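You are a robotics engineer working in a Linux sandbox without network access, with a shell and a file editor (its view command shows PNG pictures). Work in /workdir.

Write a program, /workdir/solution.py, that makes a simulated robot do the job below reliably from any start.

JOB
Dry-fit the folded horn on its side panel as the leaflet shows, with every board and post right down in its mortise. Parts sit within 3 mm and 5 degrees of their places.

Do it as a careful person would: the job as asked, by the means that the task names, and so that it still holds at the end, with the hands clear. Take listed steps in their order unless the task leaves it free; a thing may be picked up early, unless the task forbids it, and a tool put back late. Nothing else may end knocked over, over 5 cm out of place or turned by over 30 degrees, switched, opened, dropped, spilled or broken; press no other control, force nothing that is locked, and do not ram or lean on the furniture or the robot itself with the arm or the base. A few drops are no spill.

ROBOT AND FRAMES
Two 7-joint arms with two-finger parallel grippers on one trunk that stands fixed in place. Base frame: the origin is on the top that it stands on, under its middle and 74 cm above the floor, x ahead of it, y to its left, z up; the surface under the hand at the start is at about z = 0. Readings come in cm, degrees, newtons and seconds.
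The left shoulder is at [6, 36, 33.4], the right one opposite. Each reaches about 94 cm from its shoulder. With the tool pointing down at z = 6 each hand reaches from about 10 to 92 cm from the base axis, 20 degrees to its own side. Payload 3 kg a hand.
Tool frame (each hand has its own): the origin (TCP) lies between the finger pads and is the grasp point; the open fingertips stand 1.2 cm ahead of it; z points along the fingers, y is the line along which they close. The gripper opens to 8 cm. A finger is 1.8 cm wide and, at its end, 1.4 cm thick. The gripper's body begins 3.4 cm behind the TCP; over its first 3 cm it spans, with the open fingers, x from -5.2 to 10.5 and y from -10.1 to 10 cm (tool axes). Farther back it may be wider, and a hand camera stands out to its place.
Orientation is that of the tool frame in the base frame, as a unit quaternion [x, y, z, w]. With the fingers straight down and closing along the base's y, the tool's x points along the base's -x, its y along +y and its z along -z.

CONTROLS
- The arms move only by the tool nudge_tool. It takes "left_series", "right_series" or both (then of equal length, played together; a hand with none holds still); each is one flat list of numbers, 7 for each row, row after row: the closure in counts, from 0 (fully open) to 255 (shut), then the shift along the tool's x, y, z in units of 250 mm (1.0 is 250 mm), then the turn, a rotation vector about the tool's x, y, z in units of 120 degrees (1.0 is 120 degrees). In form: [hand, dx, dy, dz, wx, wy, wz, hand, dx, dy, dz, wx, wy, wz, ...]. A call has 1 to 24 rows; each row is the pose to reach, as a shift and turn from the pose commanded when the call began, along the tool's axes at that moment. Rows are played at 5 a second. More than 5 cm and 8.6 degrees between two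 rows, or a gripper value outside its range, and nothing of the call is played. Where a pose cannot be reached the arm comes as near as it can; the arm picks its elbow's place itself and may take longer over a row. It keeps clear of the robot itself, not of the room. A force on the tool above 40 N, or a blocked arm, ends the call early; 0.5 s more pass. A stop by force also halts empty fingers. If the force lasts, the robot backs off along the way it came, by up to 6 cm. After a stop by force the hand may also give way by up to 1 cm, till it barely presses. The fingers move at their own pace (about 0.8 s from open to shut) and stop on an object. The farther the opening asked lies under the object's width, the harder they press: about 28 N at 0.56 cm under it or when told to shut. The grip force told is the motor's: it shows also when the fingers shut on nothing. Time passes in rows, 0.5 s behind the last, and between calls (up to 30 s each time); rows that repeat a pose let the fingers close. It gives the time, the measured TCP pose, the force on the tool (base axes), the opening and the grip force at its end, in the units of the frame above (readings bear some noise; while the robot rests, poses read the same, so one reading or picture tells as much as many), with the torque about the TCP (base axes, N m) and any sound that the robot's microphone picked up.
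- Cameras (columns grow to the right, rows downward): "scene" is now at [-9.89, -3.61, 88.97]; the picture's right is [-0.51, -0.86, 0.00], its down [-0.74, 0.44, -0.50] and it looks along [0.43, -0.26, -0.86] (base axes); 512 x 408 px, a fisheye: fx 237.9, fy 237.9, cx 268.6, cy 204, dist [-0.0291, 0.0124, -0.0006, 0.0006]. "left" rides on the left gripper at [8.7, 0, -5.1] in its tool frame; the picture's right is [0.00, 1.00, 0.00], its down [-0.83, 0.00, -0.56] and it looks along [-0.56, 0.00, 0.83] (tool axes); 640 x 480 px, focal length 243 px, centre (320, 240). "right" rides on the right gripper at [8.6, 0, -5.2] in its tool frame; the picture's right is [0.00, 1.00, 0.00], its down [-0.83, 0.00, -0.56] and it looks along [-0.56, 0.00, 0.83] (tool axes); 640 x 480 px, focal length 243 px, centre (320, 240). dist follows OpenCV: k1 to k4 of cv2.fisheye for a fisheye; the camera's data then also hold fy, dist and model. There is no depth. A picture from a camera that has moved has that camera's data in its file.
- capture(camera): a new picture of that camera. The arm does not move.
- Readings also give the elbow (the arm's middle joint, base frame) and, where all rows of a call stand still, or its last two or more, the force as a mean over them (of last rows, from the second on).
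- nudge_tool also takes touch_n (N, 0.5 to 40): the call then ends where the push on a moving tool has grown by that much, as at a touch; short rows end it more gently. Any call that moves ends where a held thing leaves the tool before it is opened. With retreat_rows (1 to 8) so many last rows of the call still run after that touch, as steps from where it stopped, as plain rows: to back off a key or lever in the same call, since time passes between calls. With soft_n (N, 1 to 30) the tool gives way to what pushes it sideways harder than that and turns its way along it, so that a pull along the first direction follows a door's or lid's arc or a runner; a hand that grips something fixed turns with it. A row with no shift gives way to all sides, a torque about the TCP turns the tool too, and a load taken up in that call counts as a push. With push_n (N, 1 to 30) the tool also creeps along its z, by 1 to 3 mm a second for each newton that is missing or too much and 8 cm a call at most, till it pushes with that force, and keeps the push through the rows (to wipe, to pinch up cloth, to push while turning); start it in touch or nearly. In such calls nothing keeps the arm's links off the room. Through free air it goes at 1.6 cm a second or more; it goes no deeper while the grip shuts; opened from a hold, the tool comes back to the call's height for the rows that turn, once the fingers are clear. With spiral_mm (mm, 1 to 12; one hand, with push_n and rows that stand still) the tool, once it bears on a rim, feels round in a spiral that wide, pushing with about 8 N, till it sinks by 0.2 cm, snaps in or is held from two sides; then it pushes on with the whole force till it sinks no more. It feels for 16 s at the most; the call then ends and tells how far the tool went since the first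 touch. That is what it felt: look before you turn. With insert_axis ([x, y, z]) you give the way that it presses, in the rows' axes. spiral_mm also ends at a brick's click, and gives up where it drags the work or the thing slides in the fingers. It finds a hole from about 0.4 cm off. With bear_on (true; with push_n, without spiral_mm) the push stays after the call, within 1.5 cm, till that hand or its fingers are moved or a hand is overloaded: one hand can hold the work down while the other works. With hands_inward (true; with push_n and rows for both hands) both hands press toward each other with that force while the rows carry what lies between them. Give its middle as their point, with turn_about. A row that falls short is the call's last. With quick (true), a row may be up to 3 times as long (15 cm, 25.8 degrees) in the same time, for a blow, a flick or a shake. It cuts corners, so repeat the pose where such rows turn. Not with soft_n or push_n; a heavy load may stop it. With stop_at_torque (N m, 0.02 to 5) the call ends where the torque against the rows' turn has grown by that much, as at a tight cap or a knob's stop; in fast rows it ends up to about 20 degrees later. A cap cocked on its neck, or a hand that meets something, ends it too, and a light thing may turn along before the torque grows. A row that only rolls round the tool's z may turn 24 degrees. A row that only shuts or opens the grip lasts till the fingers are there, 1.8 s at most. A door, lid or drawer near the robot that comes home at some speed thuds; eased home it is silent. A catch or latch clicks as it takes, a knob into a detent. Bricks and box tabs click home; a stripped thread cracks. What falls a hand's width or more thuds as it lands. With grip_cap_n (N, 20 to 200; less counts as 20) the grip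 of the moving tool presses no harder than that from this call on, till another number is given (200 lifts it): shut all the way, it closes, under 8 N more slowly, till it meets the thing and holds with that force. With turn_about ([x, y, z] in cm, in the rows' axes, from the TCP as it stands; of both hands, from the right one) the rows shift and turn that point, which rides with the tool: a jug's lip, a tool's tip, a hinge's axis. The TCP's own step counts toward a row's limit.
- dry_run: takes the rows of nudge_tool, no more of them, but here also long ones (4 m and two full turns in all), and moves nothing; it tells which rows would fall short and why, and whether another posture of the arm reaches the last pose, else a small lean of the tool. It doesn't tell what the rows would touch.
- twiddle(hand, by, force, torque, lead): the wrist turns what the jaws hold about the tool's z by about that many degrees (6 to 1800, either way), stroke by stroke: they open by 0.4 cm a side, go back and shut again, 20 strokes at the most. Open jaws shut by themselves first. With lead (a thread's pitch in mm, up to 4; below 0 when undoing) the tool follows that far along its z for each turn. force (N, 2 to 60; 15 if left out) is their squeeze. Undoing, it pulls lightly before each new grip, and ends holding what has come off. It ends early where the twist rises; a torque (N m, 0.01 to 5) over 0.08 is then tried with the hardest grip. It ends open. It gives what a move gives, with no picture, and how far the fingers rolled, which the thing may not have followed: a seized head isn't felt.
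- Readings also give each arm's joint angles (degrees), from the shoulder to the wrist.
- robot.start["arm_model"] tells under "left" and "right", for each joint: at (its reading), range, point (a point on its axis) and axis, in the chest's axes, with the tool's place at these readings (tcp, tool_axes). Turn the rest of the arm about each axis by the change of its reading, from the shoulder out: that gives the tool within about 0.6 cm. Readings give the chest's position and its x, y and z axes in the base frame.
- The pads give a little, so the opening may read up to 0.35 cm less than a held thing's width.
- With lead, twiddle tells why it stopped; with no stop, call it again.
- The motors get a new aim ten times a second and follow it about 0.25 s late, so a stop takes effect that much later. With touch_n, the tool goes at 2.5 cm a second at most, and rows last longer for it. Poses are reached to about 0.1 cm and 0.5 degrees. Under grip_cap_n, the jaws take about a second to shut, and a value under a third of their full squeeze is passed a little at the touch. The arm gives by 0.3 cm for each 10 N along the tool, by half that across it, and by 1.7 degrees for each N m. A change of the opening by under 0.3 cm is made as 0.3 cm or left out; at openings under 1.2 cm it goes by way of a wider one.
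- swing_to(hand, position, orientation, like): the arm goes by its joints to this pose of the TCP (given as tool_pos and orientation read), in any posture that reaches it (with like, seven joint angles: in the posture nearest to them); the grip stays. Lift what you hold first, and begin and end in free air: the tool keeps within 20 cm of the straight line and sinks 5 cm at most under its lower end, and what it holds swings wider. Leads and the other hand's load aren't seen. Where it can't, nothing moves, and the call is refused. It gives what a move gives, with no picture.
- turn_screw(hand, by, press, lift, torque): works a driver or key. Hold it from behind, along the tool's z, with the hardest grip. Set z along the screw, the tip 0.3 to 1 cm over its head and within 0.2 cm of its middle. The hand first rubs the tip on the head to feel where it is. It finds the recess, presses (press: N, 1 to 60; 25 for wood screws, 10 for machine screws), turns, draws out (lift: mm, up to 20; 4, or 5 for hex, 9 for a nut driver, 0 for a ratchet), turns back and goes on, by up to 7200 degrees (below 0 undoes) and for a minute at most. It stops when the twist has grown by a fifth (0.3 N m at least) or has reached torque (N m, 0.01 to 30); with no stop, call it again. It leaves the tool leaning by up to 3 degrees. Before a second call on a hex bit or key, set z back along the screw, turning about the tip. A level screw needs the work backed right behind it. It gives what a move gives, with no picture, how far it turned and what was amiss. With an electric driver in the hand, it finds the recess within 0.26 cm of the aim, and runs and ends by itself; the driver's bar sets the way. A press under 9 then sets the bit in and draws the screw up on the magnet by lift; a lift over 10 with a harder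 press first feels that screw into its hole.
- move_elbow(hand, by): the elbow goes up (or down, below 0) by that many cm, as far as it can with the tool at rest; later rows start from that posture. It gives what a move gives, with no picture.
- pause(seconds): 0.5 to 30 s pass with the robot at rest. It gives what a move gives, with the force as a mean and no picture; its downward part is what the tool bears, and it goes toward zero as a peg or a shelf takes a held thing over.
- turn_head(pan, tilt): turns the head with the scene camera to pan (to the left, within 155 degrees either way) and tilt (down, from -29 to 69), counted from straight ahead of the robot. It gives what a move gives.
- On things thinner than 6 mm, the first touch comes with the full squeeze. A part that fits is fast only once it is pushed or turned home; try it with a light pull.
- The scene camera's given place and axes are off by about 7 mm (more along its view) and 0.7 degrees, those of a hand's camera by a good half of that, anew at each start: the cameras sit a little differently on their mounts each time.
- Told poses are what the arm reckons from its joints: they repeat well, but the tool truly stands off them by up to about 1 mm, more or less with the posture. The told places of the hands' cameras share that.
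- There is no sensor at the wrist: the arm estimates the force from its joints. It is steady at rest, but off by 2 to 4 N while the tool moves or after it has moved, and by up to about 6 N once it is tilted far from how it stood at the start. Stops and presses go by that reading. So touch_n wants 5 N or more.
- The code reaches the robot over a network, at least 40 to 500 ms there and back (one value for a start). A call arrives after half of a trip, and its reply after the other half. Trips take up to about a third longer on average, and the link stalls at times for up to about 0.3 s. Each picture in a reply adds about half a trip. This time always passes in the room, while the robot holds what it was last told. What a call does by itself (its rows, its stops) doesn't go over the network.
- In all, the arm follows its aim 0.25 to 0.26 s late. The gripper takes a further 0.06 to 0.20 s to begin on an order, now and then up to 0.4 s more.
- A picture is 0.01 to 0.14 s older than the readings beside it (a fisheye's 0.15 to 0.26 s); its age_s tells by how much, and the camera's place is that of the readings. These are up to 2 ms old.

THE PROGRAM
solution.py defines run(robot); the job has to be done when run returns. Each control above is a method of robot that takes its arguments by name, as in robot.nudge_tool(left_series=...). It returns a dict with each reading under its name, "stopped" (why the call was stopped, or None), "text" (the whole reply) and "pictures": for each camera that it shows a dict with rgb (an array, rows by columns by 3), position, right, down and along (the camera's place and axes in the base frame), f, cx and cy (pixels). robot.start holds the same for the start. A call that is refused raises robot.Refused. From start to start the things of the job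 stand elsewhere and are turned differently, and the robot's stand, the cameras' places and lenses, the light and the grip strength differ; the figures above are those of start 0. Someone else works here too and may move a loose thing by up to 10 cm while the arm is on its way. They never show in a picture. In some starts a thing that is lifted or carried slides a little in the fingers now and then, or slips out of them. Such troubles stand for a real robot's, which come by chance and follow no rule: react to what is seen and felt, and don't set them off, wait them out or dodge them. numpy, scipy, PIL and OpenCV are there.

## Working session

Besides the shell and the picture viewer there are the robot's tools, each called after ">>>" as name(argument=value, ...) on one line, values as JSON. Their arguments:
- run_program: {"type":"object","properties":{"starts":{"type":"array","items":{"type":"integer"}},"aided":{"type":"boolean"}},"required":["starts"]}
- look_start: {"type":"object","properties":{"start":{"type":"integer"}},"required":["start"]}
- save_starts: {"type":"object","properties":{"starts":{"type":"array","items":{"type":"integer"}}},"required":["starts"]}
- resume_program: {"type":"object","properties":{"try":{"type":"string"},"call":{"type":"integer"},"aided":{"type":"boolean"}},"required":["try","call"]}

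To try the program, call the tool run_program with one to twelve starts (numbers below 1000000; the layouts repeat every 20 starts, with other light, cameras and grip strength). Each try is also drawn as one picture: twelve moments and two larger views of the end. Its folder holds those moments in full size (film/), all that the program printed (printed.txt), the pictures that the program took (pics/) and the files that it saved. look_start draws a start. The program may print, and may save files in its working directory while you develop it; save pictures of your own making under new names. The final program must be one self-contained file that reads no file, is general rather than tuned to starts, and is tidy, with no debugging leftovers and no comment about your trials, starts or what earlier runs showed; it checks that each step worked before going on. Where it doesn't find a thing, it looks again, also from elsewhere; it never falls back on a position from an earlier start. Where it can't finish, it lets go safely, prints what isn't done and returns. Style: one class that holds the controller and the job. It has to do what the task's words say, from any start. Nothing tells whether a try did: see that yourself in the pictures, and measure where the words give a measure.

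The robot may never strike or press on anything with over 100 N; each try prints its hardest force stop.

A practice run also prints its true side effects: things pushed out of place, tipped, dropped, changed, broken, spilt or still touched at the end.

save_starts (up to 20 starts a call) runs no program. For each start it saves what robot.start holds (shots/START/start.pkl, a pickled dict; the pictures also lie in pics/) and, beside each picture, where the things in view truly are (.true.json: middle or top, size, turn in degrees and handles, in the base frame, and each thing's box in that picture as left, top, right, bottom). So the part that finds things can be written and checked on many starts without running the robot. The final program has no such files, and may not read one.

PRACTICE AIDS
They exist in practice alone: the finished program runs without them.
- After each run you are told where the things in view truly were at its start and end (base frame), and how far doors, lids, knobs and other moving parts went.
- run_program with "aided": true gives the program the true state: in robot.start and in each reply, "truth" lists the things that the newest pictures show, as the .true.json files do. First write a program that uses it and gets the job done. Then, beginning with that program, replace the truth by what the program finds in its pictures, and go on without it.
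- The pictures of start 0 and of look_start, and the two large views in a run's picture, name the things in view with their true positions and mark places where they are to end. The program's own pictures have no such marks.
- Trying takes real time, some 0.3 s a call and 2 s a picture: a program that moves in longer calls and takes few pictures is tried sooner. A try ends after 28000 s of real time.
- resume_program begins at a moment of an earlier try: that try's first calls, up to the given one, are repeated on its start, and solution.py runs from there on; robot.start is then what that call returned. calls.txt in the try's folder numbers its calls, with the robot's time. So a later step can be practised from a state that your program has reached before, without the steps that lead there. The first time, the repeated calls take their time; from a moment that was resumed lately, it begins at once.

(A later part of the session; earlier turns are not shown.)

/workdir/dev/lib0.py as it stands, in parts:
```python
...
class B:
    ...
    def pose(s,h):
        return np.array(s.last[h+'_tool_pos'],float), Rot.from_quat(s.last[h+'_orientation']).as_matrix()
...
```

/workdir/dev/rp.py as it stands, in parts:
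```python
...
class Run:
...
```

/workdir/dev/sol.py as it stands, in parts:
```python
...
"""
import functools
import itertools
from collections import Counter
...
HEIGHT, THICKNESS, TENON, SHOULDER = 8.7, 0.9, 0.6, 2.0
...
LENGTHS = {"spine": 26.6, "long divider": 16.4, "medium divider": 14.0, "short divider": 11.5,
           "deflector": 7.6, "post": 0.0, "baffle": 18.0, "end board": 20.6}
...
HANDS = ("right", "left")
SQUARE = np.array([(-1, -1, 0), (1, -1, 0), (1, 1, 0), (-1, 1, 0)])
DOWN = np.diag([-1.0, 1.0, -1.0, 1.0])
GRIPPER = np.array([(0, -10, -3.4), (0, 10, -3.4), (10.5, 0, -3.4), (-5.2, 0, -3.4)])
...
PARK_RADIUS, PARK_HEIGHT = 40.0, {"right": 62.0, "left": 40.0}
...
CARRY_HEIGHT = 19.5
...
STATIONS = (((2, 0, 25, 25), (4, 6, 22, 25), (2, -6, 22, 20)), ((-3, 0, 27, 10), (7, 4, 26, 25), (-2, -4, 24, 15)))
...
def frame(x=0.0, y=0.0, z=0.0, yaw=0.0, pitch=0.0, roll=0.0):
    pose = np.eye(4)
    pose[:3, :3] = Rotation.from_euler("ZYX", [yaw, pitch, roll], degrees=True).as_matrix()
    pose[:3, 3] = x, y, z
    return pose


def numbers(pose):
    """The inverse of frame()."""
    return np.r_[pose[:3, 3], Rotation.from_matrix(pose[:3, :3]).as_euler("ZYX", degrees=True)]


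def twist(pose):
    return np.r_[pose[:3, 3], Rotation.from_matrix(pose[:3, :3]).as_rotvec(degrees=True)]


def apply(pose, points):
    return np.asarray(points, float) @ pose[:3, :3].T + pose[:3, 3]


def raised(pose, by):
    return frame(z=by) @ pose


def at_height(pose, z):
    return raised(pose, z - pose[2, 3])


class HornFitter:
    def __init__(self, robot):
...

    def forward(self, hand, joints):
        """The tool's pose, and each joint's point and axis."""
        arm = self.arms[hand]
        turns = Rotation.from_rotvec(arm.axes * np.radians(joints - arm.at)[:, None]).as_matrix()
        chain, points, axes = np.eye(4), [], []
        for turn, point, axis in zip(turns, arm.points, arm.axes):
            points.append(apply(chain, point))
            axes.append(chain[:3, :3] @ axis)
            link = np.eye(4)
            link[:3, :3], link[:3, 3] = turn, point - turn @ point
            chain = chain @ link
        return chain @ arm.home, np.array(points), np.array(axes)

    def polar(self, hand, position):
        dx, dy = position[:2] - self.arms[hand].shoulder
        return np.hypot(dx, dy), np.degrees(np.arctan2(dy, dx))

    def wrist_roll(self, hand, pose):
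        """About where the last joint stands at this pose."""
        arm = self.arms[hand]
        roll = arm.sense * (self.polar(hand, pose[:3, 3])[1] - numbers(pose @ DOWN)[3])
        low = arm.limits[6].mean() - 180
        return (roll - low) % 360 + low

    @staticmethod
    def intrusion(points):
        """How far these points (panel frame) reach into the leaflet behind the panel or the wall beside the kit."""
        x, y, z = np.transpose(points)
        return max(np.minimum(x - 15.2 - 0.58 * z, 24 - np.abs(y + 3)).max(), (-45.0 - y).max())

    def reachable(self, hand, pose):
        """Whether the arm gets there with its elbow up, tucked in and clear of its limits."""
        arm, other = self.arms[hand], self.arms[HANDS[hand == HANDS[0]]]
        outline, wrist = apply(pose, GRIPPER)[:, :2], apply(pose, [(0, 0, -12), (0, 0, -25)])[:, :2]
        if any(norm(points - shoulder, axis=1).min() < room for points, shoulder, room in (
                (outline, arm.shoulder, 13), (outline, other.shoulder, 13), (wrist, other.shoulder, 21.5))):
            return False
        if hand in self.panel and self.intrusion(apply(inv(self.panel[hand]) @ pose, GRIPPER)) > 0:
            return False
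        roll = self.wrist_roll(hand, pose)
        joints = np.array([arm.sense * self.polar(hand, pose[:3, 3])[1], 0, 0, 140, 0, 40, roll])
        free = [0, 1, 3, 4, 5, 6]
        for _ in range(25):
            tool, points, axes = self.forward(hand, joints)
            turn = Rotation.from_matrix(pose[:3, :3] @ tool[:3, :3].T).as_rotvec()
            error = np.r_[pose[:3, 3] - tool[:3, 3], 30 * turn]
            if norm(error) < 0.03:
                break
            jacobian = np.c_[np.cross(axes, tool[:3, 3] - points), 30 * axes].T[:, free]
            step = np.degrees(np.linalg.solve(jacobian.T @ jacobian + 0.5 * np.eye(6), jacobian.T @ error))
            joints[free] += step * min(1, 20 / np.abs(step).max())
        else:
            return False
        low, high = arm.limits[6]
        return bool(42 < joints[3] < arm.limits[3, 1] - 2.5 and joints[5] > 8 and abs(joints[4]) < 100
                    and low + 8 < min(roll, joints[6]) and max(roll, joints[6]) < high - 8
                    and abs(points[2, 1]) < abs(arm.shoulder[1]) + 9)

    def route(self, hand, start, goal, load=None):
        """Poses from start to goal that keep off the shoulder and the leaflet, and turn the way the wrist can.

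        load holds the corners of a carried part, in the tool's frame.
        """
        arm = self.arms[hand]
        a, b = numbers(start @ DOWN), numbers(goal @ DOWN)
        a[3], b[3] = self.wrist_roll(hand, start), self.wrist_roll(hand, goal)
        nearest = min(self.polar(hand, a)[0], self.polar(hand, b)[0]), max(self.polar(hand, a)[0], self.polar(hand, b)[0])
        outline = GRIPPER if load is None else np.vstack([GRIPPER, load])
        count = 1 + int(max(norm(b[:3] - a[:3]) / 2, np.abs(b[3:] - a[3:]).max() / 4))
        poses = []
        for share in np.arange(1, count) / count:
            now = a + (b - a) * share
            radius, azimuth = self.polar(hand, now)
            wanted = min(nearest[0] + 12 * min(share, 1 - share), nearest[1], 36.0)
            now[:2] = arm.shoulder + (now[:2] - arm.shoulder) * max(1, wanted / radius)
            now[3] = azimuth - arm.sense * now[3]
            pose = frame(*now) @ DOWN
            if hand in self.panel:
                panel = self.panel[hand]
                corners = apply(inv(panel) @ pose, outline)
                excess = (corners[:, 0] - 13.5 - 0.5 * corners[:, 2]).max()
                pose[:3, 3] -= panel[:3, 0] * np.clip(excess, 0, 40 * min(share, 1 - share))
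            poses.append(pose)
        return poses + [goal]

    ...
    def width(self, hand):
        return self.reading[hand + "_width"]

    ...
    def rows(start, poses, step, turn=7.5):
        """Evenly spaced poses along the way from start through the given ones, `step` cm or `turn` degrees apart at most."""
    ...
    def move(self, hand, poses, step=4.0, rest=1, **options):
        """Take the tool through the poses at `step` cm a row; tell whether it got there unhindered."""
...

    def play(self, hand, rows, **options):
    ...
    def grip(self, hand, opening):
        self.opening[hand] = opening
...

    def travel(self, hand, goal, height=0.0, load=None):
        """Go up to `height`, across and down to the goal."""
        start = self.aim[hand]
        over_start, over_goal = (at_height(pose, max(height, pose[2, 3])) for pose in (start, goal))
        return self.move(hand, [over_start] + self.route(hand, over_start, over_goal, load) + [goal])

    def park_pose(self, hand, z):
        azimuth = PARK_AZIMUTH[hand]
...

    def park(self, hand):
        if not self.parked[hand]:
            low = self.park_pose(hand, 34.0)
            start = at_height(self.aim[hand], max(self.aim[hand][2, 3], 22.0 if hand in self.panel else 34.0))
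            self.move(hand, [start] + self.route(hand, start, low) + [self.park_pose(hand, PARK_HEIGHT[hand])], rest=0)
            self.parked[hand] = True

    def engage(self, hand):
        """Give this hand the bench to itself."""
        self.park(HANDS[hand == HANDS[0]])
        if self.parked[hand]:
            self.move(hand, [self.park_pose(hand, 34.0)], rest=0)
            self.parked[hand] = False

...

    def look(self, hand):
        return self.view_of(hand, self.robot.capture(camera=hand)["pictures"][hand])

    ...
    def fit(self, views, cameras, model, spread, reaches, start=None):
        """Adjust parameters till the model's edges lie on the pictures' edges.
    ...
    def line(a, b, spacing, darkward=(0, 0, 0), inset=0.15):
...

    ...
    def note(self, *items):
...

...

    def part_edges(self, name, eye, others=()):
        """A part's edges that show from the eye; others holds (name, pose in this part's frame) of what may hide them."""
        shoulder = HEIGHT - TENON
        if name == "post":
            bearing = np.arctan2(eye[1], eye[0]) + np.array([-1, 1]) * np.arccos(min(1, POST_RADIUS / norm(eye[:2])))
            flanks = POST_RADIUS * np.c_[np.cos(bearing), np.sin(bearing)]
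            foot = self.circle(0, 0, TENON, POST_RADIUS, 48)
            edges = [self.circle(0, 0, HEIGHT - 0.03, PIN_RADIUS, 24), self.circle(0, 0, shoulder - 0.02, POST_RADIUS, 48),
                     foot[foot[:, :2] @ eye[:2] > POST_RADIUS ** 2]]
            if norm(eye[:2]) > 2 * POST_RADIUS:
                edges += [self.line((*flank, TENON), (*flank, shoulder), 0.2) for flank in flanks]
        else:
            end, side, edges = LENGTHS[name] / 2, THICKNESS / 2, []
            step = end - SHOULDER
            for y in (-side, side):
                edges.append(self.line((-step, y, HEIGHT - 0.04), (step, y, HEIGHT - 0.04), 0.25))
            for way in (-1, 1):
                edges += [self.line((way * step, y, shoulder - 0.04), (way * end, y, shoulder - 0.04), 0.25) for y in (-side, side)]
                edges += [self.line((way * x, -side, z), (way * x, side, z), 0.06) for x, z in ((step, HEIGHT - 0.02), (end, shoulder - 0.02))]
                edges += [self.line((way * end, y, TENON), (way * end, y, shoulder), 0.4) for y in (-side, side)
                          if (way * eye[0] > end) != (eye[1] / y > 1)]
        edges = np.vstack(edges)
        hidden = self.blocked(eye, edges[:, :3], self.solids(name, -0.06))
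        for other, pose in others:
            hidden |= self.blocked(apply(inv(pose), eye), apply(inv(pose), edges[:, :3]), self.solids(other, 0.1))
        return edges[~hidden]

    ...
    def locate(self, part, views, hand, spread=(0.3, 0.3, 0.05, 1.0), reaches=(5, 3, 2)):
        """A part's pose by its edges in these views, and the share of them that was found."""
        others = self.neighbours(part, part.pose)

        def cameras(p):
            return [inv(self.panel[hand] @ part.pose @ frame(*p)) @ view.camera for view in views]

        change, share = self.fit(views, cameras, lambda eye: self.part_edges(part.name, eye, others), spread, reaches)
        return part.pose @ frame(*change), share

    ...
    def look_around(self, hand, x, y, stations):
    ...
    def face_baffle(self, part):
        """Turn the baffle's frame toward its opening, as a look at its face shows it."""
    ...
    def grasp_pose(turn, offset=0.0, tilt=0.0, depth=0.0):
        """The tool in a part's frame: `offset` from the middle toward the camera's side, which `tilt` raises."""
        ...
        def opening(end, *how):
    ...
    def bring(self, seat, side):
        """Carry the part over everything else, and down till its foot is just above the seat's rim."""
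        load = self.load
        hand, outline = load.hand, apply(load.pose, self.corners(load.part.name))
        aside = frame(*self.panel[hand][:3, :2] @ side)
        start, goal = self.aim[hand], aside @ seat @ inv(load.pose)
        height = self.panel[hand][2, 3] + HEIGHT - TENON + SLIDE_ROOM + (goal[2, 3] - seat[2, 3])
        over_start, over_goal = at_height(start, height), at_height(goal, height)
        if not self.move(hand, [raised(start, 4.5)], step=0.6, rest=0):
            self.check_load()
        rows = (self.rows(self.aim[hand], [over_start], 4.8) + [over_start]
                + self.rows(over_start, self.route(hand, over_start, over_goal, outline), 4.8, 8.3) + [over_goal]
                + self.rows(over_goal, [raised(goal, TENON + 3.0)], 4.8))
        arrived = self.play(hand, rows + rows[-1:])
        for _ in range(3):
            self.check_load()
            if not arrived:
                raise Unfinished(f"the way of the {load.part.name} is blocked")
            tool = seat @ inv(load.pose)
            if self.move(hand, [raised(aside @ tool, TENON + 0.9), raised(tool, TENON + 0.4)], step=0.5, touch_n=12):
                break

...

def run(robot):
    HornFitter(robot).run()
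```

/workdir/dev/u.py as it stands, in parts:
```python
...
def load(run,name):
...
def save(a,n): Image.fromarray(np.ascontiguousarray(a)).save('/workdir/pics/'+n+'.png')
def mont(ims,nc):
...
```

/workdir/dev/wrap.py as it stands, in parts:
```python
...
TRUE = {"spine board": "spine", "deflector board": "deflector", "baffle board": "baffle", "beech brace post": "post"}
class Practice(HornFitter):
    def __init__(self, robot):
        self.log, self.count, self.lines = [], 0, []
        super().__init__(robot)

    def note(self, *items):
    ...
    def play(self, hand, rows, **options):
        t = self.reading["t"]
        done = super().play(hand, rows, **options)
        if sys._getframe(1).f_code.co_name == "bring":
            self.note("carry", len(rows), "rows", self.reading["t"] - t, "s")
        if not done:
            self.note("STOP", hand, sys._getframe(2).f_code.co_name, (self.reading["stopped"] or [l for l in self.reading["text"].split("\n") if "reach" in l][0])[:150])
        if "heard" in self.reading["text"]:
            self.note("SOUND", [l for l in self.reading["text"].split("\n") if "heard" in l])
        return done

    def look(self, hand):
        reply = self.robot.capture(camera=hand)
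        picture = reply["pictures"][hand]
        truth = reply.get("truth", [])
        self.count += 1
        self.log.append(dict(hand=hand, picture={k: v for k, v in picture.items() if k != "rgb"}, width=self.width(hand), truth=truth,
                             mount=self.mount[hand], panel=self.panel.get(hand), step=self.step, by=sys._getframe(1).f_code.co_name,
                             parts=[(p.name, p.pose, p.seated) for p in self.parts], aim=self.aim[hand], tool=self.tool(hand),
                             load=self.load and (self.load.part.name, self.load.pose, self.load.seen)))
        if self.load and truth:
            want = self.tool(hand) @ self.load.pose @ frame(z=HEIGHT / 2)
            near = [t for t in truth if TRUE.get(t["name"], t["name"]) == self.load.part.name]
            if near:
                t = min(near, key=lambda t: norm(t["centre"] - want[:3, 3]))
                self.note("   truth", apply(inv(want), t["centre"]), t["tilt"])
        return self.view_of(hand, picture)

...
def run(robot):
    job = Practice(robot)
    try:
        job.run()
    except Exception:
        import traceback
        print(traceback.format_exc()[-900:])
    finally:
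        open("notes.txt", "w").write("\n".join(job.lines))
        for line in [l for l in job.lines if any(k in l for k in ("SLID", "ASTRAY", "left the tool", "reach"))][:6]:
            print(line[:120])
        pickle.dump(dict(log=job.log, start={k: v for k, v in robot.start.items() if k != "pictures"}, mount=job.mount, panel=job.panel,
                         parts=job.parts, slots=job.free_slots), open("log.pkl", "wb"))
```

View /workdir/pics/a.png

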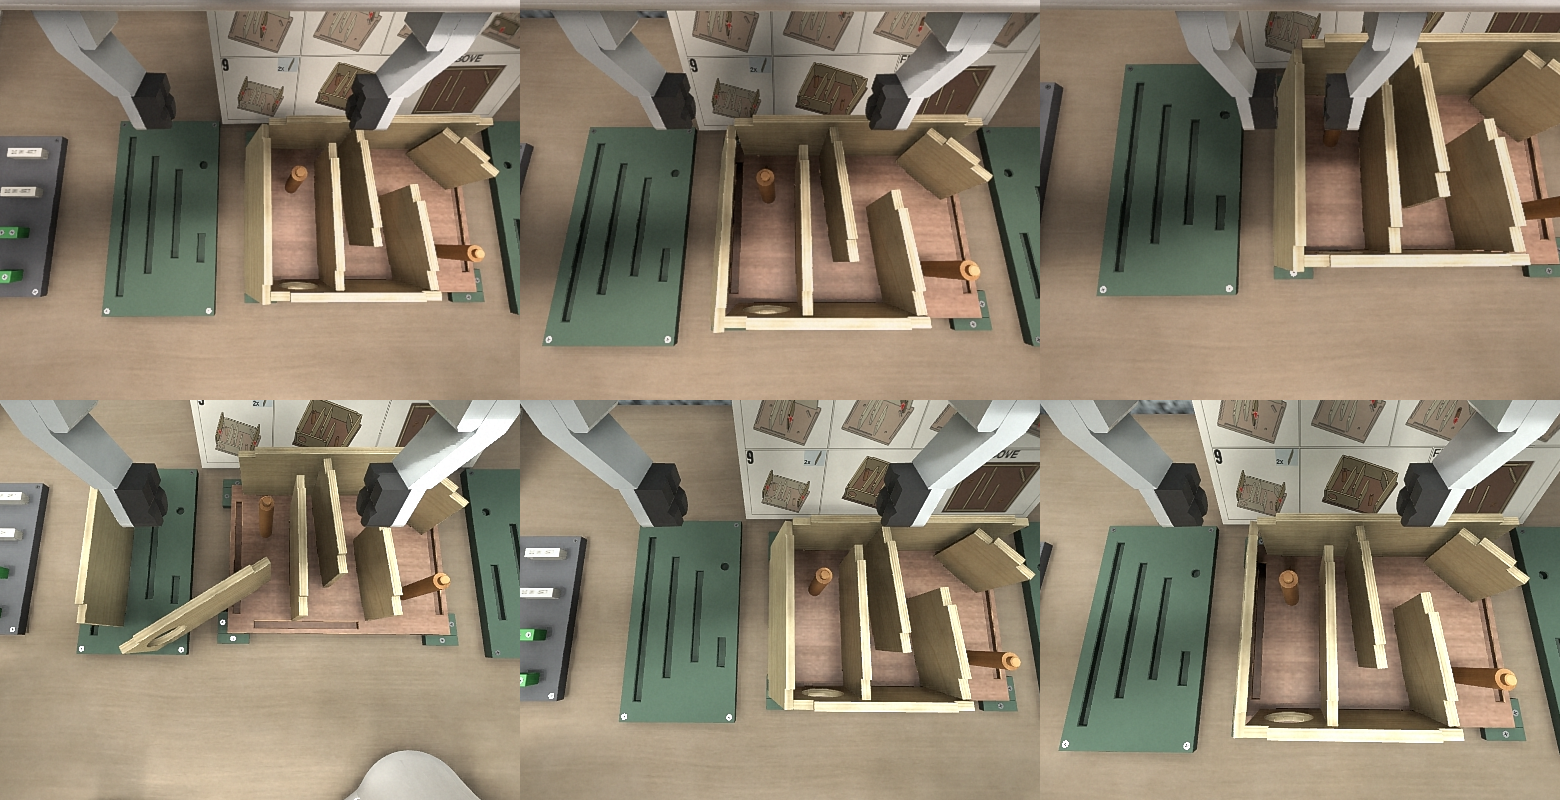

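View /workdir/runs/012_start43/film.png

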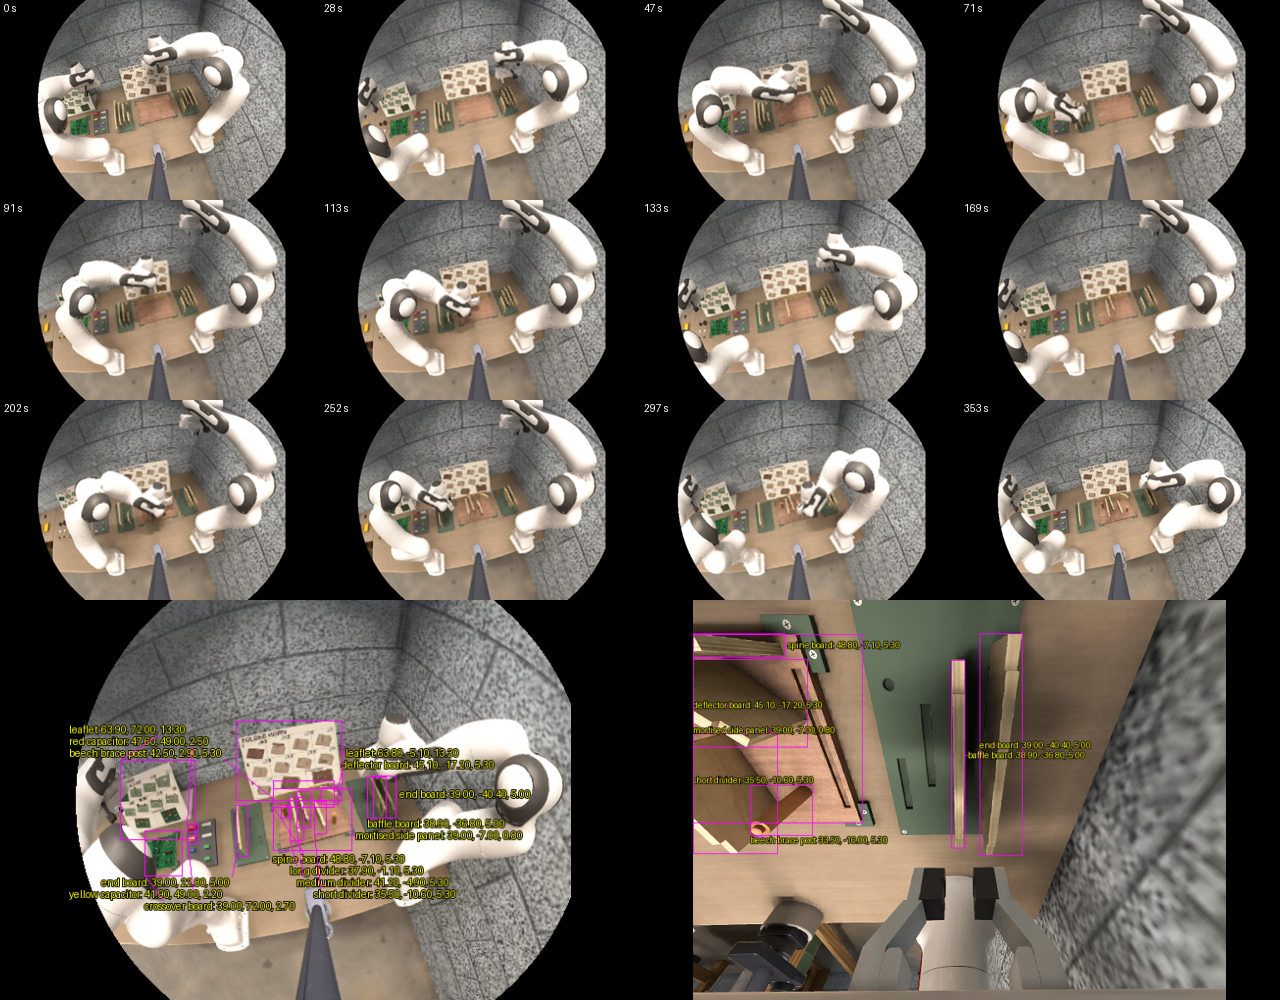

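```bash
cd /workdir/dev; cat > res.py <<'E'
"""res.py RUN K SCRIPT : solution.py that resumes RUN at its picture K and runs SCRIPT's go(job)."""
import sys,pickle,base64,numpy as np
run,k,script=sys.argv[1],int(sys.argv[2]),sys.argv[3]
d=pickle.load(open(f'/workdir/runs/{run}/log.pkl','rb')); e=d['log'][k-1]
calls=[l.split() for l in open(f'/workdir/runs/{run}/calls.txt')]
caps=[int(c[0]) for c in calls if c[-1]=='capture']
call=caps[len(caps)-len(d['log'])+k-1]
st=dict(start={k:v for k,v in d['start'].items() if k!='truth'},mount=d['mount'],panel=d['panel'],parts=e['parts'],step=e['step'],hand=e['hand'],aim=e['aim'],width=e['width'],
        slots=e.get('slots') or [(s.name,s.pose) for s in d['slots']],state=e.get('state'))
s=open('sol.py').read(); s=s[:s.index('\n\ndef run(robot):')]
s+=open('wrap.py').read()
s+=f"\n\nimport base64\nSTATE=pickle.loads(base64.b64decode({base64.b64encode(pickle.dumps(st))!r}))\n"+open(script).read()
open('/workdir/solution.py','w').write(s); print('call',call)
E
python3 - <<'E'
w=open('/workdir/dev/wrap.py').read()
w=w.replace('''        self.log, self.count, self.lines = [], 0, []
        super().__init__(robot)
''','''        self.log, self.count, self.lines, self.worst = [], 0, [], 0
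        self.first = {k: v for k, v in robot.start.items() if k != "pictures"}
        if "STATE" not in globals():
            return super().__init__(robot)
        self.first = STATE["start"]
        fake = dict(position=(0, 0, 0), right=(1, 0, 0), down=(0, 1, 0), along=(0, 0, 1))
        super().__init__(SimpleNamespace(start=dict(STATE["start"], pictures=dict(left=fake, right=fake))))
        self.robot = robot
        self.reading = robot.pause(seconds=0.5)
        self.mount, self.panel, self.step = STATE["mount"], STATE["panel"], STATE["step"]
        self.parts = [SimpleNamespace(name=n, pose=p, seated=a, faced=False) for n, p, a in STATE["parts"]]
        self.free_slots = [SimpleNamespace(name=n, pose=p) for n, p in STATE["slots"]]
        self.aim = {hand: self.tool(hand) for hand in HANDS}
        self.aim[STATE["hand"]] = STATE["aim"]
        self.opening = {hand: self.width(hand) for hand in HANDS}
        self.parked = {hand: hand != STATE["hand"] for hand in HANDS}
''')
w=w.replace('''        if not done:
''','''        joints = self.reading[hand + "_joint angles"]
        if abs(joints[2]) > 20 or "JOINTS" in globals():
            self.note("joints", hand, sys._getframe(2).f_code.co_name, np.array(joints), np.array(self.reading[hand + "_elbow"]))
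        if not done:
''')
w=w.replace('''        job.run()
''','''        go(job) if "STATE" in globals() else job.run()
''')
w=w.replace('start={k: v for k, v in robot.start.items() if k != "pictures"}','start=job.first')
w=w.replace('''aim=self.aim[hand], tool''','''slots=[(s.name, s.pose) for s in self.free_slots], aim=self.aim[hand], tool''')
w=w.replace('''if any(k in l for k in ("SLID", "ASTRAY", "left the tool", "reach"))][:6]:
            print(line[:120])''','''if any(k in l for k in ("ASTRAY", "reach", "blocked"))][:4]:
            print(line[:100])''')
open('/workdir/dev/wrap.py','w').write(w)
E
cat > x1.py <<'E'
JOINTS=1
def go(job):
    job.parts=[p for p in job.parts]
    post=[p for p in job.parts if p.name=='post' and not p.seated][0]; post.seated=True
    part=[p for p in job.parts if p.name=='baffle'][0]
    job.play('right',[job.aim['right']])
    job.face_baffle(part)
    hand='right'
    tool=at_height(job.panel[hand]@part.pose@job.grasp_pose(0),CARRY_HEIGHT)
    path=job.rows(job.aim[hand],job.route(hand,job.aim[hand],tool),4.0)
    for i in range(0,len(path),6):
        job.play(hand,path[i:i+6])
        if job.reading['right_elbow'][1]<-44: break
    r=job.robot.move_elbow(hand=hand,by=20); print(r['text'][:200],r['right_joint angles'],r['right_elbow'])
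E
python3 res.py 012_start43 59 x1.py
```

```text
call 205
```

>>> resume_program(try="012_start43", call=205, aided=true)

```text
start 43: the program ran to its end; ended at 330 s after 11 calls; force stops 0; side effects: none; picture: runs/013_start43/film.png
truly, at the start (base frame, cm): spine board middle [39.0, 26.4, 5.0], turned 0.0 degrees; long divider middle [39.0, 19.2, 5.0], turned 0.0 degrees; medium divider middle [39.0, -33.2, 5.0], turned 0.0 degrees; short divider middle [34.0, -29.6, 5.0], turned 0.0 degrees; deflector board middle [34.0, 15.6, 5.0], turned 0.0 degrees; baffle board middle [39.0, -36.8, 5.0], turned 0.0 degrees; end board middle [39.0, 22.8, 5.0], turned 0.0 degrees; end board middle [39.0, -40.4, 5.0], turned 0.0 degrees; beech brace post middle [46.0, 15.6, 5.0], turned 90.0 degrees; beech brace post middle [46.0, -29.6, 5.0], turned 90.0 degrees; leaflet middle [63.8, -5.1, 13.3], turned -93.0 degrees; ceramic resistor middle [47.5, 41.0, 1.5], turned -90.0 degrees; red capacitor middle [47.6, 49.0, 2.5], turned -90.0 degrees; ceramic resistor middle [41.8, 41.0, 1.5], turned -90.0 degrees; yellow capacitor middle [41.9, 49.0, 2.2], turned -90.0 degrees; mortised side panel middle [39.0, -7.0, 0.8], turned -90.0 degrees
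truly, at the end (base frame, cm): spine board middle [48.8, -7.1, 5.3], turned -90.0 degrees; long divider middle [37.9, -1.1, 5.3], turned 0.0 degrees; medium divider middle [41.2, -4.9, 5.3], turned 5.0 degrees; short divider middle [35.5, -10.6, 5.3], turned 5.0 degrees; deflector board middle [45.1, -17.2, 5.3], turned 45.0 degrees; baffle board middle [39.0, -36.8, 5.0], turned 0.0 degrees; end board middle [39.0, 22.8, 5.0], turned 0.0 degrees; end board middle [39.0, -40.4, 5.0], turned 0.0 degrees; beech brace post middle [42.5, 2.9, 5.3], turned 90.0 degrees; beech brace post middle [33.5, -16.0, 5.3], turned 90.0 degrees; mortised side panel middle [39.0, -7.0, 0.8], turned -90.0 degrees; yellow capacitor middle [41.9, 49.0, 2.2], turned -90.0 degrees; crossover board middle [39.0, 72.0, 2.7], turned -90.0 degrees; red capacitor middle [47.6, 49.0, 2.5], turned -90.0 degrees; leaflet middle [63.8, -5.1, 13.3], turned -93.0 degrees; leaflet middle [63.9, 72.0, 13.3], turned -90.0 degrees
t: 329.9
left_tool_pos: [36.63, 61.66, 40.0]
left_orientation: [-0.34, 0.941, 0.001, 0.0]
left_wrist_force: [0.9, 1.0, -1.6]
left_moment: [-0.24, 0.23, -0.02]
left_width: 3.01
left_grasp_force: 0.0
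le [20.0, -26.2, -24.9, 166.5, -17.1, 38.8, -158.7] [0.39, -41.7, 65.09]
[329s #1] STOP right run stopped in row 6 (right hand): the arm was blocked (forearm on something ou
```

```bash
cd /workdir; ls -t runs | head -1; cat runs/$(ls -t runs | head -1)/notes.txt | cut -c1-200
```

```text
013_start43
[313s #0] joints right run [ 17.5  -8.9  17.6 148.    4.6  65.5   1.4] [  8.01 -32.72  65.82]
[317s #0] joints right travel [-10.3 -23.7  20.7 166.9  13.8  36.3  87.5] [  1.01 -32.09  65.4 ]
[317s #1] baffle [np.float32(0.011945893), np.float32(0.13501102)]
[319s #1] joints right run [ -3.6 -23.1  11.1 167.1   7.5  35.9  46.4] [  1.1  -34.1   65.62]
[321s #1] joints right run [  2.9 -23.1   1.8 167.1   1.4  36.1   5.9] [  1.18 -36.    65.7 ]
[322s #1] joints right run [  9.5 -23.6  -7.6 167.   -5.   36.5 -35. ] [  1.09 -37.89  65.61]
[324s #1] joints right run [ 16.  -24.5 -17.  166.7 -11.3  37.5 -75.8] [  0.99 -40.    65.41]
[326s #1] joints right run [  24.   -26.4  -28.   166.4  -19.3   38.9 -115.2] [  0.71 -42.6   64.9 ]
[329s #1] joints right run [  28.1  -28.2  -34.4  166.1  -24.2   40.3 -153.7] [  0.32 -44.28  64.48]
[329s #1] STOP right run stopped in row 6 (right hand): the arm was blocked (forearm on something outside); the commanded pose is now the measured one
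```

```bash
cd /workdir/dev; python3 - <<'E'
s=open('sol.py').read()
def rep(a,b,n=1):
    global s
    assert s.count(a)==n,(s.count(a),a)
    s=s.replace(a,b)
a=s.index('    def reachable(self'); b=s.index('    def route(')
s=s[:a]+'''    def posture(self, hand, pose):
        """The joint angles that give this pose with the elbow straight up, or None."""
        arm = self.arms[hand]
        joints = np.array([arm.sense * self.polar(hand, pose[:3, 3])[1], 0, 0, 140, 0, 40, self.wrist_roll(hand, pose)])
        free = [0, 1, 3, 4, 5, 6]
        for _ in range(25):
            tool, points, axes = self.forward(hand, joints)
            turn = Rotation.from_matrix(pose[:3, :3] @ tool[:3, :3].T).as_rotvec()
            error = np.r_[pose[:3, 3] - tool[:3, 3], 30 * turn]
            if norm(error) < 0.03:
                return joints
            jacobian = np.c_[np.cross(axes, tool[:3, 3] - points), 30 * axes].T[:, free]
            step = np.degrees(np.linalg.solve(jacobian.T @ jacobian + 0.5 * np.eye(6), jacobian.T @ error))
            joints[free] += step * min(1, 20 / np.abs(step).max())
        return None

    def reachable(self, hand, pose):
        """Whether the arm gets there with its elbow tucked in, clear of its limits and of what stands around the kit."""
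        arm, other = self.arms[hand], self.arms[self.other(hand)]
        outline, wrist = apply(pose, GRIPPER)[:, :2], apply(pose, [(0, 0, -12), (0, 0, -25)])[:, :2]
        if any(norm(points - shoulder, axis=1).min() < room for points, shoulder, room in (
                (outline, arm.shoulder, 13), (outline, other.shoulder, 13), (wrist, other.shoulder, 21.5))):
            return False
        if hand in self.panel and self.intrusion(apply(inv(self.panel[hand]) @ pose, GRIPPER)) > 0:
            return False
        joints, roll, (low, high) = self.posture(hand, pose), self.wrist_roll(hand, pose), arm.limits[6]
        return bool(joints is not None and 42 < joints[3] < arm.limits[3, 1] - 2.5 and joints[5] > 8 and abs(joints[4]) < 100
                    and low + 8 < min(roll, joints[6]) and max(roll, joints[6]) < high - 8
                    and abs(self.forward(hand, joints)[1][2, 1]) < abs(arm.shoulder[1]) + 9)

'''+s[b:]
rep('''    def forward(self, hand''','''    @staticmethod
    def other(hand):
        return HANDS[hand == HANDS[0]]

    def forward(self, hand''')
rep('self.park(HANDS[hand == HANDS[0]])','self.park(self.other(hand))')
rep('''    def travel(self, hand, goal, height=0.0, load=None):
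        """Go up to `height`, across and down to the goal."""
        start = self.aim[hand]
        over_start, over_goal = (at_height(pose, max(height, pose[2, 3])) for pose in (start, goal))
        return self.move(hand, [over_start] + self.route(hand, over_start, over_goal, load) + [goal])
''','''    def tuck(self, hand):
        """Bring the elbow back up where turns of the wrist have swung it aside."""
        pose = self.aim[hand]
        joints = self.posture(hand, pose)
        if abs(self.reading[hand + "_joint angles"][2]) > 12 and joints is not None:
            with contextlib.suppress(self.robot.Refused):
                self.reading = self.robot.swing_to(hand=hand, position=pose[:3, 3].tolist(), like=joints.tolist(),
                                                   orientation=Rotation.from_matrix(pose[:3, :3]).as_quat().tolist())
                self.aim[hand] = self.tool(hand)

    def cruise(self, hand, rows):
        """Play rows through free air, with the elbow tucked in again after each 60 degrees that the wrist turns."""
        first = 0
        for last, row in enumerate(rows[:-3]):
            if abs(self.wrist_roll(hand, row) - self.wrist_roll(hand, self.aim[hand])) > 60:
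                if not self.play(hand, rows[first:last + 1]):
                    return False
                self.tuck(hand)
                first = last + 1
        return self.play(hand, rows[first:])

    def travel(self, hand, goal, height=0.0, load=None, step=4.0):
        """Go up to `height`, across and down to the goal."""
        start = self.aim[hand]
        over_start, over_goal = (at_height(pose, max(height, pose[2, 3])) for pose in (start, goal))
        poses = [over_start] + self.route(hand, over_start, over_goal, load) + [goal]
        return self.cruise(hand, self.rows(start, poses, step) + [goal])
''')
rep('import functools\n','import contextlib\nimport functools\n')
rep('arrived = self.play(hand, rows + rows[-1:])','arrived = self.cruise(hand, rows + rows[-1:])')
rep('''            self.move(hand, [start] + self.route(hand, start, low) + [self.park_pose(hand, PARK_HEIGHT[hand])], rest=0)
''','''            poses = [start] + self.route(hand, start, low) + [self.park_pose(hand, PARK_HEIGHT[hand])]
            self.cruise(hand, self.rows(self.aim[hand], poses, 4.0))
            self.tuck(hand)
''')
open('sol.py','w').write(s)
w=open('wrap.py').read()
w=w.replace('''    def look(self, hand):''','''    def tuck(self, hand):
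        before, aim, t = np.array(self.reading[hand + "_joint angles"]), self.aim[hand], self.reading["t"]
        super().tuck(hand)
        if self.reading["t"] > t:
            self.note("tuck", hand, before, np.array(self.reading[hand + "_joint angles"]), twist(inv(aim) @ self.aim[hand]), self.reading["t"] - t, self.reading["stopped"])

    def look(self, hand):''')
w=w.replace('sys._getframe(1).f_code.co_name == "bring"','sys._getframe(2).f_code.co_name == "bring" and sys._getframe(1).f_code.co_name == "cruise"')
open('wrap.py','w').write(w)
E
cat > t_air.py <<'E'
from rp import *
r=Run('011_start2'); j=r.j
MID=frame(z=HEIGHT/2)
def pinch(name,end,cam,tilt=0):
    return frame(end*(LENGTHS[name]/2-0.85),0.85,HEIGHT/2,0,0,-90)@frame(yaw=0 if cam<0 else 180)@DOWN
name='end board'
for B in HANDS:
  A=j.other(B)
  for x,z in ((42,38),(50,38),(42,30)):
    air=frame(x,0,z,0 if B=='right' else 180,0,45)@inv(MID)
    for cam in (1,-1):
        t=air@pinch(name,1,cam); print(B,x,z,'A cam',cam,j.reachable(A,t),j.posture(A,t),t[:3,2],t[:3,0])
    for turn in (0,180):
        t=air@j.grasp_pose(turn,0,0,2.7); print(B,x,z,'B',turn,j.reachable(B,t),j.posture(B,t))
E
python3 t_air.py
```

```text
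right 42 38 A cam 1 True [  29.972   -5.923    0.     125.922   54.561   48.73  -183.618] [ 0.    -0.707 -0.707] [ 1. -0.  0.]
right 42 38 A cam -1 True [ 29.971  -5.921   0.    125.919  54.56   48.731  -3.618] [ 0.    -0.707 -0.707] [-1.  0.  0.]
right 42 38 B 0 True [ 36.478 -20.821   0.    140.941  54.82   44.062   0.731]
right 42 38 B 180 True [  36.495  -20.822    0.     140.927   54.807   44.058 -179.24 ]
right 50 38 A cam 1 False [  25.369    6.053    0.     111.266   52.558   53.571 -183.943] [ 0.    -0.707 -0.707] [ 1. -0.  0.]
right 50 38 A cam -1 True [ 25.368   6.056   0.    111.262  52.558  53.572  -3.943] [ 0.    -0.707 -0.707] [-1.  0.  0.]
right 50 38 B 0 True [ 30.229  -8.866   0.    128.408  54.257  48.812  -2.969]
right 50 38 B 180 True [  30.244   -8.869    0.     128.396   54.247   48.81  -182.943]
right 42 30 A cam 1 True [  31.136    0.159    0.     129.545   62.845   42.868 -194.505] [ 0.    -0.707 -0.707] [ 1. -0.  0.]
right 42 30 A cam -1 True [ 31.134   0.162   0.    129.541  62.844  42.87  -14.505] [ 0.    -0.707 -0.707] [-1.  0.  0.]
right 42 30 B 0 True [ 38.162 -13.855   0.    144.725  65.898  37.528 -12.557]
right 42 30 B 180 True [  38.179  -13.861    0.     144.715   65.884   37.522 -192.525]
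left 42 38 A cam 1 False [ 47.767 -33.892   0.    153.867  53.557  36.209   9.771] [ 0.     0.707 -0.707] [-1.  0.  0.]
left 42 38 A cam -1 False [  47.785  -33.888    0.     153.851   53.54    36.204 -170.196] [ 0.     0.707 -0.707] [ 1. -0. -0.]
left 42 38 B 0 True [  36.472  -20.834    0.     140.971   54.827   44.06  -179.278]
left 42 38 B 180 True [ 36.47  -20.831   0.    140.968  54.827  44.062   0.72 ]
left 50 38 A cam 1 True [ 38.676 -21.984   0.    142.949  55.518  42.025   1.305] [ 0.     0.707 -0.707] [-1.  0.  0.]
left 50 38 A cam -1 True [  38.693  -21.985    0.     142.935   55.504   42.021 -178.665] [ 0.     0.707 -0.707] [ 1. -0. -0.]
left 50 38 B 0 True [  30.221   -8.874    0.     128.436   54.265   48.81  -182.98 ]
left 50 38 B 180 True [ 30.22   -8.871   0.    128.433  54.264  48.811  -2.981]
left 42 30 A cam 1 False [ 50.434 -25.474   0.    157.199  69.884  28.662  -7.639] [ 0.     0.707 -0.707] [-1.  0.  0.]
left 42 30 A cam -1 False [  50.453  -25.477    0.     157.187   69.863   28.654 -187.6  ] [ 0.     0.707 -0.707] [ 1. -0. -0.]
left 42 30 B 0 True [  38.16   -13.87     0.     144.759   65.912   37.525 -192.57 ]
left 42 30 B 180 True [ 38.158 -13.867   0.    144.757  65.911  37.526 -12.571]
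```

```bash
cd /workdir/dev; python3 - <<'E'
s=open('sol.py').read()
def rep(a,b,n=1):
    global s
    assert s.count(a)==n,(s.count(a),a)
    s=s.replace(a,b)
rep('''    def part_edges(self, name, eye, others=()):
        """A part's edges that show from the eye; others holds (name, pose in this part's frame) of what may hide them."""
''','''    @staticmethod
    def outline(name, y):
        """The corners of a board's face."""
        end, step = LENGTHS[name] / 2, LENGTHS[name] / 2 - SHOULDER
        half = [(step, 0), (step, TENON), (end, TENON), (end, HEIGHT - TENON), (step, HEIGHT - TENON), (step, HEIGHT)]
        return np.array([(x, y, z) for x, z in half] + [(-x, y, z) for x, z in half[::-1]])

    def part_edges(self, name, eye, others=(), fallen=False):
        """A part's edges that show from the eye; others holds (name, pose in this part's frame) of what may hide them."""
''')
rep('''                          if (way * eye[0] > end) != (eye[1] / y > 1)]
''','''                          if (way * eye[0] > end) != (eye[1] / y > 1)]
            if fallen and abs(eye[1]) > 2:
                face = self.outline(name, np.sign(eye[1]) * side)
                edges = edges * bool(eye[2] - HEIGHT > 0.5 * abs(eye[1]))
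                edges += [self.line(a, b, 0.25) for a, b in zip(face, np.roll(face, -1, 0))]
''')
rep('''        change, share = self.fit(views, cameras, lambda eye: self.part_edges(part.name, eye, others), spread, reaches)
''','''        change, share = self.fit(views, cameras, lambda eye: self.part_edges(part.name, eye, others, len(spread) > 4), spread, reaches)
''')
rep('''SQUARE = np''','''MIDDLE = np.array([[1, 0, 0, 0], [0, 1, 0, 0], [0, 0, 1, HEIGHT / 2], [0, 0, 0, 1.0]])
SQUARE = np''')
open('sol.py','w').write(s)
E
cat > xl.py <<'E'
JOINTS=1
def truth_of(job,name,hand):
    r=job.robot.capture(camera=hand)
    return [(t['centre'],t['yaw'],t['tilt']) for t in r['truth'] if TRUE.get(t['name'],t['name'])==name]
def pinch(name,end,cam,tilt=0):
    return frame(end*(LENGTHS[name]/2-0.85),0.85,HEIGHT/2,0,0,-90)@frame(yaw=0 if cam<0 else 180)@DOWN
def dry(job,hand,pose):
    c=twist(inv(job.aim[hand])@pose)
    r=job.robot.dry_run(**{hand+'_series':[0,*(c[:3]/25).tolist(),*(c[3:]/120).tolist()]})
    return r['text'][:260]
E
cat xl.py > x2.py; cat >> x2.py <<'E'
def go(job):
    A,B='right','left'; name='end board'
    job.opening[A]=8.0
    part=SimpleNamespace(name=name,pose=inv(job.panel[A])@frame(28.9,-46.1,1.7,0,0,90)@inv(MIDDLE),seated=False)
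    views=job.look_around(A,0,-29,STATIONS[0])
    part.pose,share=job.locate(part,views,A,(0.5,0.5,0.5,3,3,3))
    job.note('lying',numbers(job.panel[A]@part.pose@MIDDLE),share,truth_of(job,name,A))
    g=pinch(name,1,-1)
    tool=job.panel[A]@part.pose@g
    job.note(job.reachable(A,tool))
    job.travel(A,raised(tool,12),19.5)
    v=job.look(A)
    part.pose,share=job.locate(part,[v]+views,A,(0.5,0.5,0.5,3,3,3))
    job.note('lying',numbers(job.panel[A]@part.pose@MIDDLE),share)
    tool=job.panel[A]@part.pose@g
    job.move(A,[raised(tool,1.6)],rest=2)
    job.look(A)
    job.note('lag',twist(inv(job.aim[A])@job.tool(A)))
    job.move(A,[tool],step=0.2,touch_n=8,rest=2)
    job.note('down',twist(inv(tool)@job.tool(A)),job.reading[A+'_wrist_force'])
    job.grip(A,0); job.note('w',job.width(A),job.reading[A+'_grasp_force'])
    job.look(A)
    job.move(A,[raised(tool,4)],step=0.5,rest=3)
    job.look(A); job.note('lifted',job.width(A),truth_of(job,name,A))
    air=frame(50,0,40,180,0,45)@inv(MIDDLE)
    # board end +x is far; in the air, with yaw 180, use the flipped variant
    flip=MIDDLE@frame(pitch=180)@inv(MIDDLE)
    air=frame(40,0,40,180,0,45)@inv(MIDDLE)
    g2=inv(flip)@g
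    job.note(job.reachable(A,air@g2))
    job.travel(A,air@g2,34,step=3.0)
    job.look(A); job.note('air',job.width(A),truth_of(job,name,A))
    job.move(B,[job.park_pose(B,40)])
    tb=air@job.grasp_pose(180,0,0,2.7)
    job.note(job.reachable(B,tb))
    job.opening[B]=4.0
    job.travel(B,tb@frame(z=-13))
    job.look(B); job.note('B back',truth_of(job,name,B))
    for off in (0,-2,-4,-5,-6):
        job.note(off,dry(job,B,air@job.grasp_pose(180,off,0,2.7)))
    job.note('cam in',dry(job,B,air@job.grasp_pose(0,0,0,2.7)))
E
python3 res.py 011_start2 77 x2.py
```

```text
call 287
```

>>> resume_program(try="011_start2", call=287, aided=true)

```text
start 2: the program ran to its end; ended at 471 s after 30 calls; force stops 0; side effects: horn end2 is still touched; picture: runs/014_start2/film.png
truly, at the start (base frame, cm): spine board middle [29.0, 16.4, 5.0], turned 0.0 degrees; long divider middle [29.0, 9.2, 5.0], turned 0.0 degrees; medium divider middle [29.0, -43.2, 5.0], turned 0.0 degrees; short divider middle [24.0, -39.6, 5.0], turned 0.0 degrees; deflector board middle [24.0, 5.6, 5.0], turned 0.0 degrees; baffle board middle [29.0, -46.8, 5.0], turned 0.0 degrees; end board middle [29.0, 12.8, 5.0], turned 0.0 degrees; end board middle [29.0, -50.4, 5.0], turned 0.0 degrees; beech brace post middle [36.0, 5.6, 5.0], turned 90.0 degrees; beech brace post middle [36.0, -39.6, 5.0], turned 90.0 degrees; leaflet middle [54.3, -14.0, 13.3], turned -90.0 degrees; ceramic resistor middle [37.5, 31.0, 1.5], turned -90.0 degrees; ceramic resistor middle [31.8, 31.0, 1.5], turned -90.0 degrees; red capacitor middle [37.6, 39.0, 2.5], turned -90.0 degrees; yellow capacitor middle [31.9, 39.0, 2.2], turned -90.0 degrees; mortised side panel middle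 [29.0, -17.0, 0.8], turned -90.0 degrees
truly, at the end (base frame, cm): spine board middle [38.9, -17.0, 5.3], turned 90.0 degrees; long divider middle [27.9, -11.1, 5.3], turned 0.0 degrees; medium divider middle [31.2, -14.9, 5.3], turned 5.0 degrees; short divider middle [25.5, -20.6, 5.3], turned 5.0 degrees; deflector board middle [35.1, -27.1, 5.3], turned -135.0 degrees; baffle board middle [19.1, -12.7, 5.3], turned -90.0 degrees; end board middle [29.0, 12.8, 5.0], turned 0.0 degrees; end board middle [39.7, 0.0, 39.9], turned 1.0 degrees; beech brace post middle [23.5, -26.0, 5.3], turned 91.0 degrees; beech brace post middle [32.5, -7.1, 5.3], turned 121.0 degrees; leaflet middle [54.3, -14.0, 13.3], turned -90.0 degrees
[471s #8] 0 every row is in reach
[471s #8] -2 every row is in reach
[471s #8] -4 every row is in reach
[471s #8] -5 every row is in reach
```

```bash
cd /workdir; cat > dev/last.sh <<'E'
cd /workdir; R=$(ls -t runs | head -1); echo $R; cat runs/$R/notes.txt | grep -v "${1:-zzzz}" | cut -c1-${2:-260}
E
sh dev/last.sh zzz 330
```

```text
014_start2
[447s #0] joints right travel [-13.6 -30.2  -3.3 156.1  -8.5  78.2 -12.9] [ -2.61 -34.38  64.9 ]
[449s #1] joints right travel [ -8.3 -25.6   1.7 157.3  -2.2  73.   -6.1] [ -0.12 -34.8   65.5 ]
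[449s #2] lying [ 28.89 -46.12   1.81   0.96  -0.31  90.11] 0.97 [([29.0, 12.8, 5.0], 0.0, 0), ([28.9, -46.1, 1.7], 1.0, 90)]
[449s #2] False
[451s #2] joints right travel [-11.5 -14.2  -6.7 167.5  -3.2  26.3 -16.2] [  6.   -37.    66.01]
[451s #3] lying [ 28.89 -46.14   1.76   0.86  -0.05  89.48] 0.95
[452s #3] joints right go [-12.2  11.5  -3.2 165.1   6.    3.1 -22.4] [ 20.   -39.5   62.69]
[452s #4] lag [ 0.07  0.06 -0.02 -0.17 -0.18 -0.29]
[455s #4] joints right go [-14.   15.6  -1.2 163.9   6.6   0.2 -22.9] [ 21.89 -40.09  61.61]
[455s #4] down [-0.03  0.01 -0.01 -0.17 -0.18 -0.29] [-0.1, 0.8, 0.2]
[457s #4] joints right go [-13.9  15.6  -1.3 163.9   6.8   0.  -22.6] [ 21.89 -40.09  61.61]
[457s #4] w 7.46 34.4
[460s #5] joints right go [ -8.9   5.4  -7.4 166.2   2.5   8.3 -19.5] [ 16.79 -38.81  64.11]
[460s #6] lifted 7.46 [([29.0, 12.8, 5.0], 0.0, 0), ([28.8, -46.1, 5.7], 1.0, 90)]
[460s #6] True
[466s #6] joints right travel [ 22.8 -10.3   7.7 128.   54.9  50.3  -1.8] [  7.83 -34.11  66.  ]
[466s #7] air 7.46 [([29.0, 12.8, 5.0], 0.0, 0), ([39.7, 0.0, 39.9], 1.0, 44)]
[467s #7] joints left go [-34.5 -28.7  -4.7 137.1  -2.3  71.5   2.1] [-1.   32.09 65.1 ]
[467s #7] True
[471s #7] joints left travel [  3.4 -37.4  13.3 136.7  53.8  74.    1.7] [-6.9  34.92 63.4 ]
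[471s #8] B back [([29.0, 12.8, 5.0], 0.0, 0), ([39.7, 0.0, 39.9], 1.0, 44)]
[471s #8] 0 every row is in reach
[471s #8] -2 every row is in reach
[471s #8] -4 every row is in reach
[471s #8] -5 every row is in reach
[471s #8] -6 every row is in reach
[471s #8] cam in every row is in reach
```

```bash
cd /workdir/dev; cat > mv.py <<'E'
import sys,glob,os
from u import *
run=sys.argv[1] if sys.argv[1]!='-' else max(os.listdir('/workdir/runs'))
fs=sorted((f for f in glob.glob(f'/workdir/runs/{run}/pics/*.png') if not os.path.basename(f).startswith('000')),key=lambda f:int(os.path.basename(f).split('_')[0]))
ks=[int(k) for k in sys.argv[2].split(',')]; sc=float(sys.argv[3]) if len(sys.argv)>3 else 0.7
ims=[]
for k in ks:
    a=np.array(Image.open(fs[k-1]).convert('RGB'))
    if a.shape[1]==640: a=a[::-1,::-1]
    a=cv2.resize(a,(int(640*sc),int(480*sc)),interpolation=cv2.INTER_AREA); cv2.putText(a,str(k),(5,20),0,0.6,(255,0,0),2); ims.append(a)
save(mont(ims,min(len(ims),3 if sc>0.55 else 4)),'a'); print(run,len(fs))
E
ls ../runs/014_start2/pics | grep png; python3 mv.py - 4,5,7,9,11 0.7
```

```text
327_right.png
331_right.png
333_right.png
334_right.png
336_right.png
338_right.png
341_right.png
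343_right.png
344_right.png
347_right.png
348_right.png
351_left.png
352_left.png
014_start2 13
```

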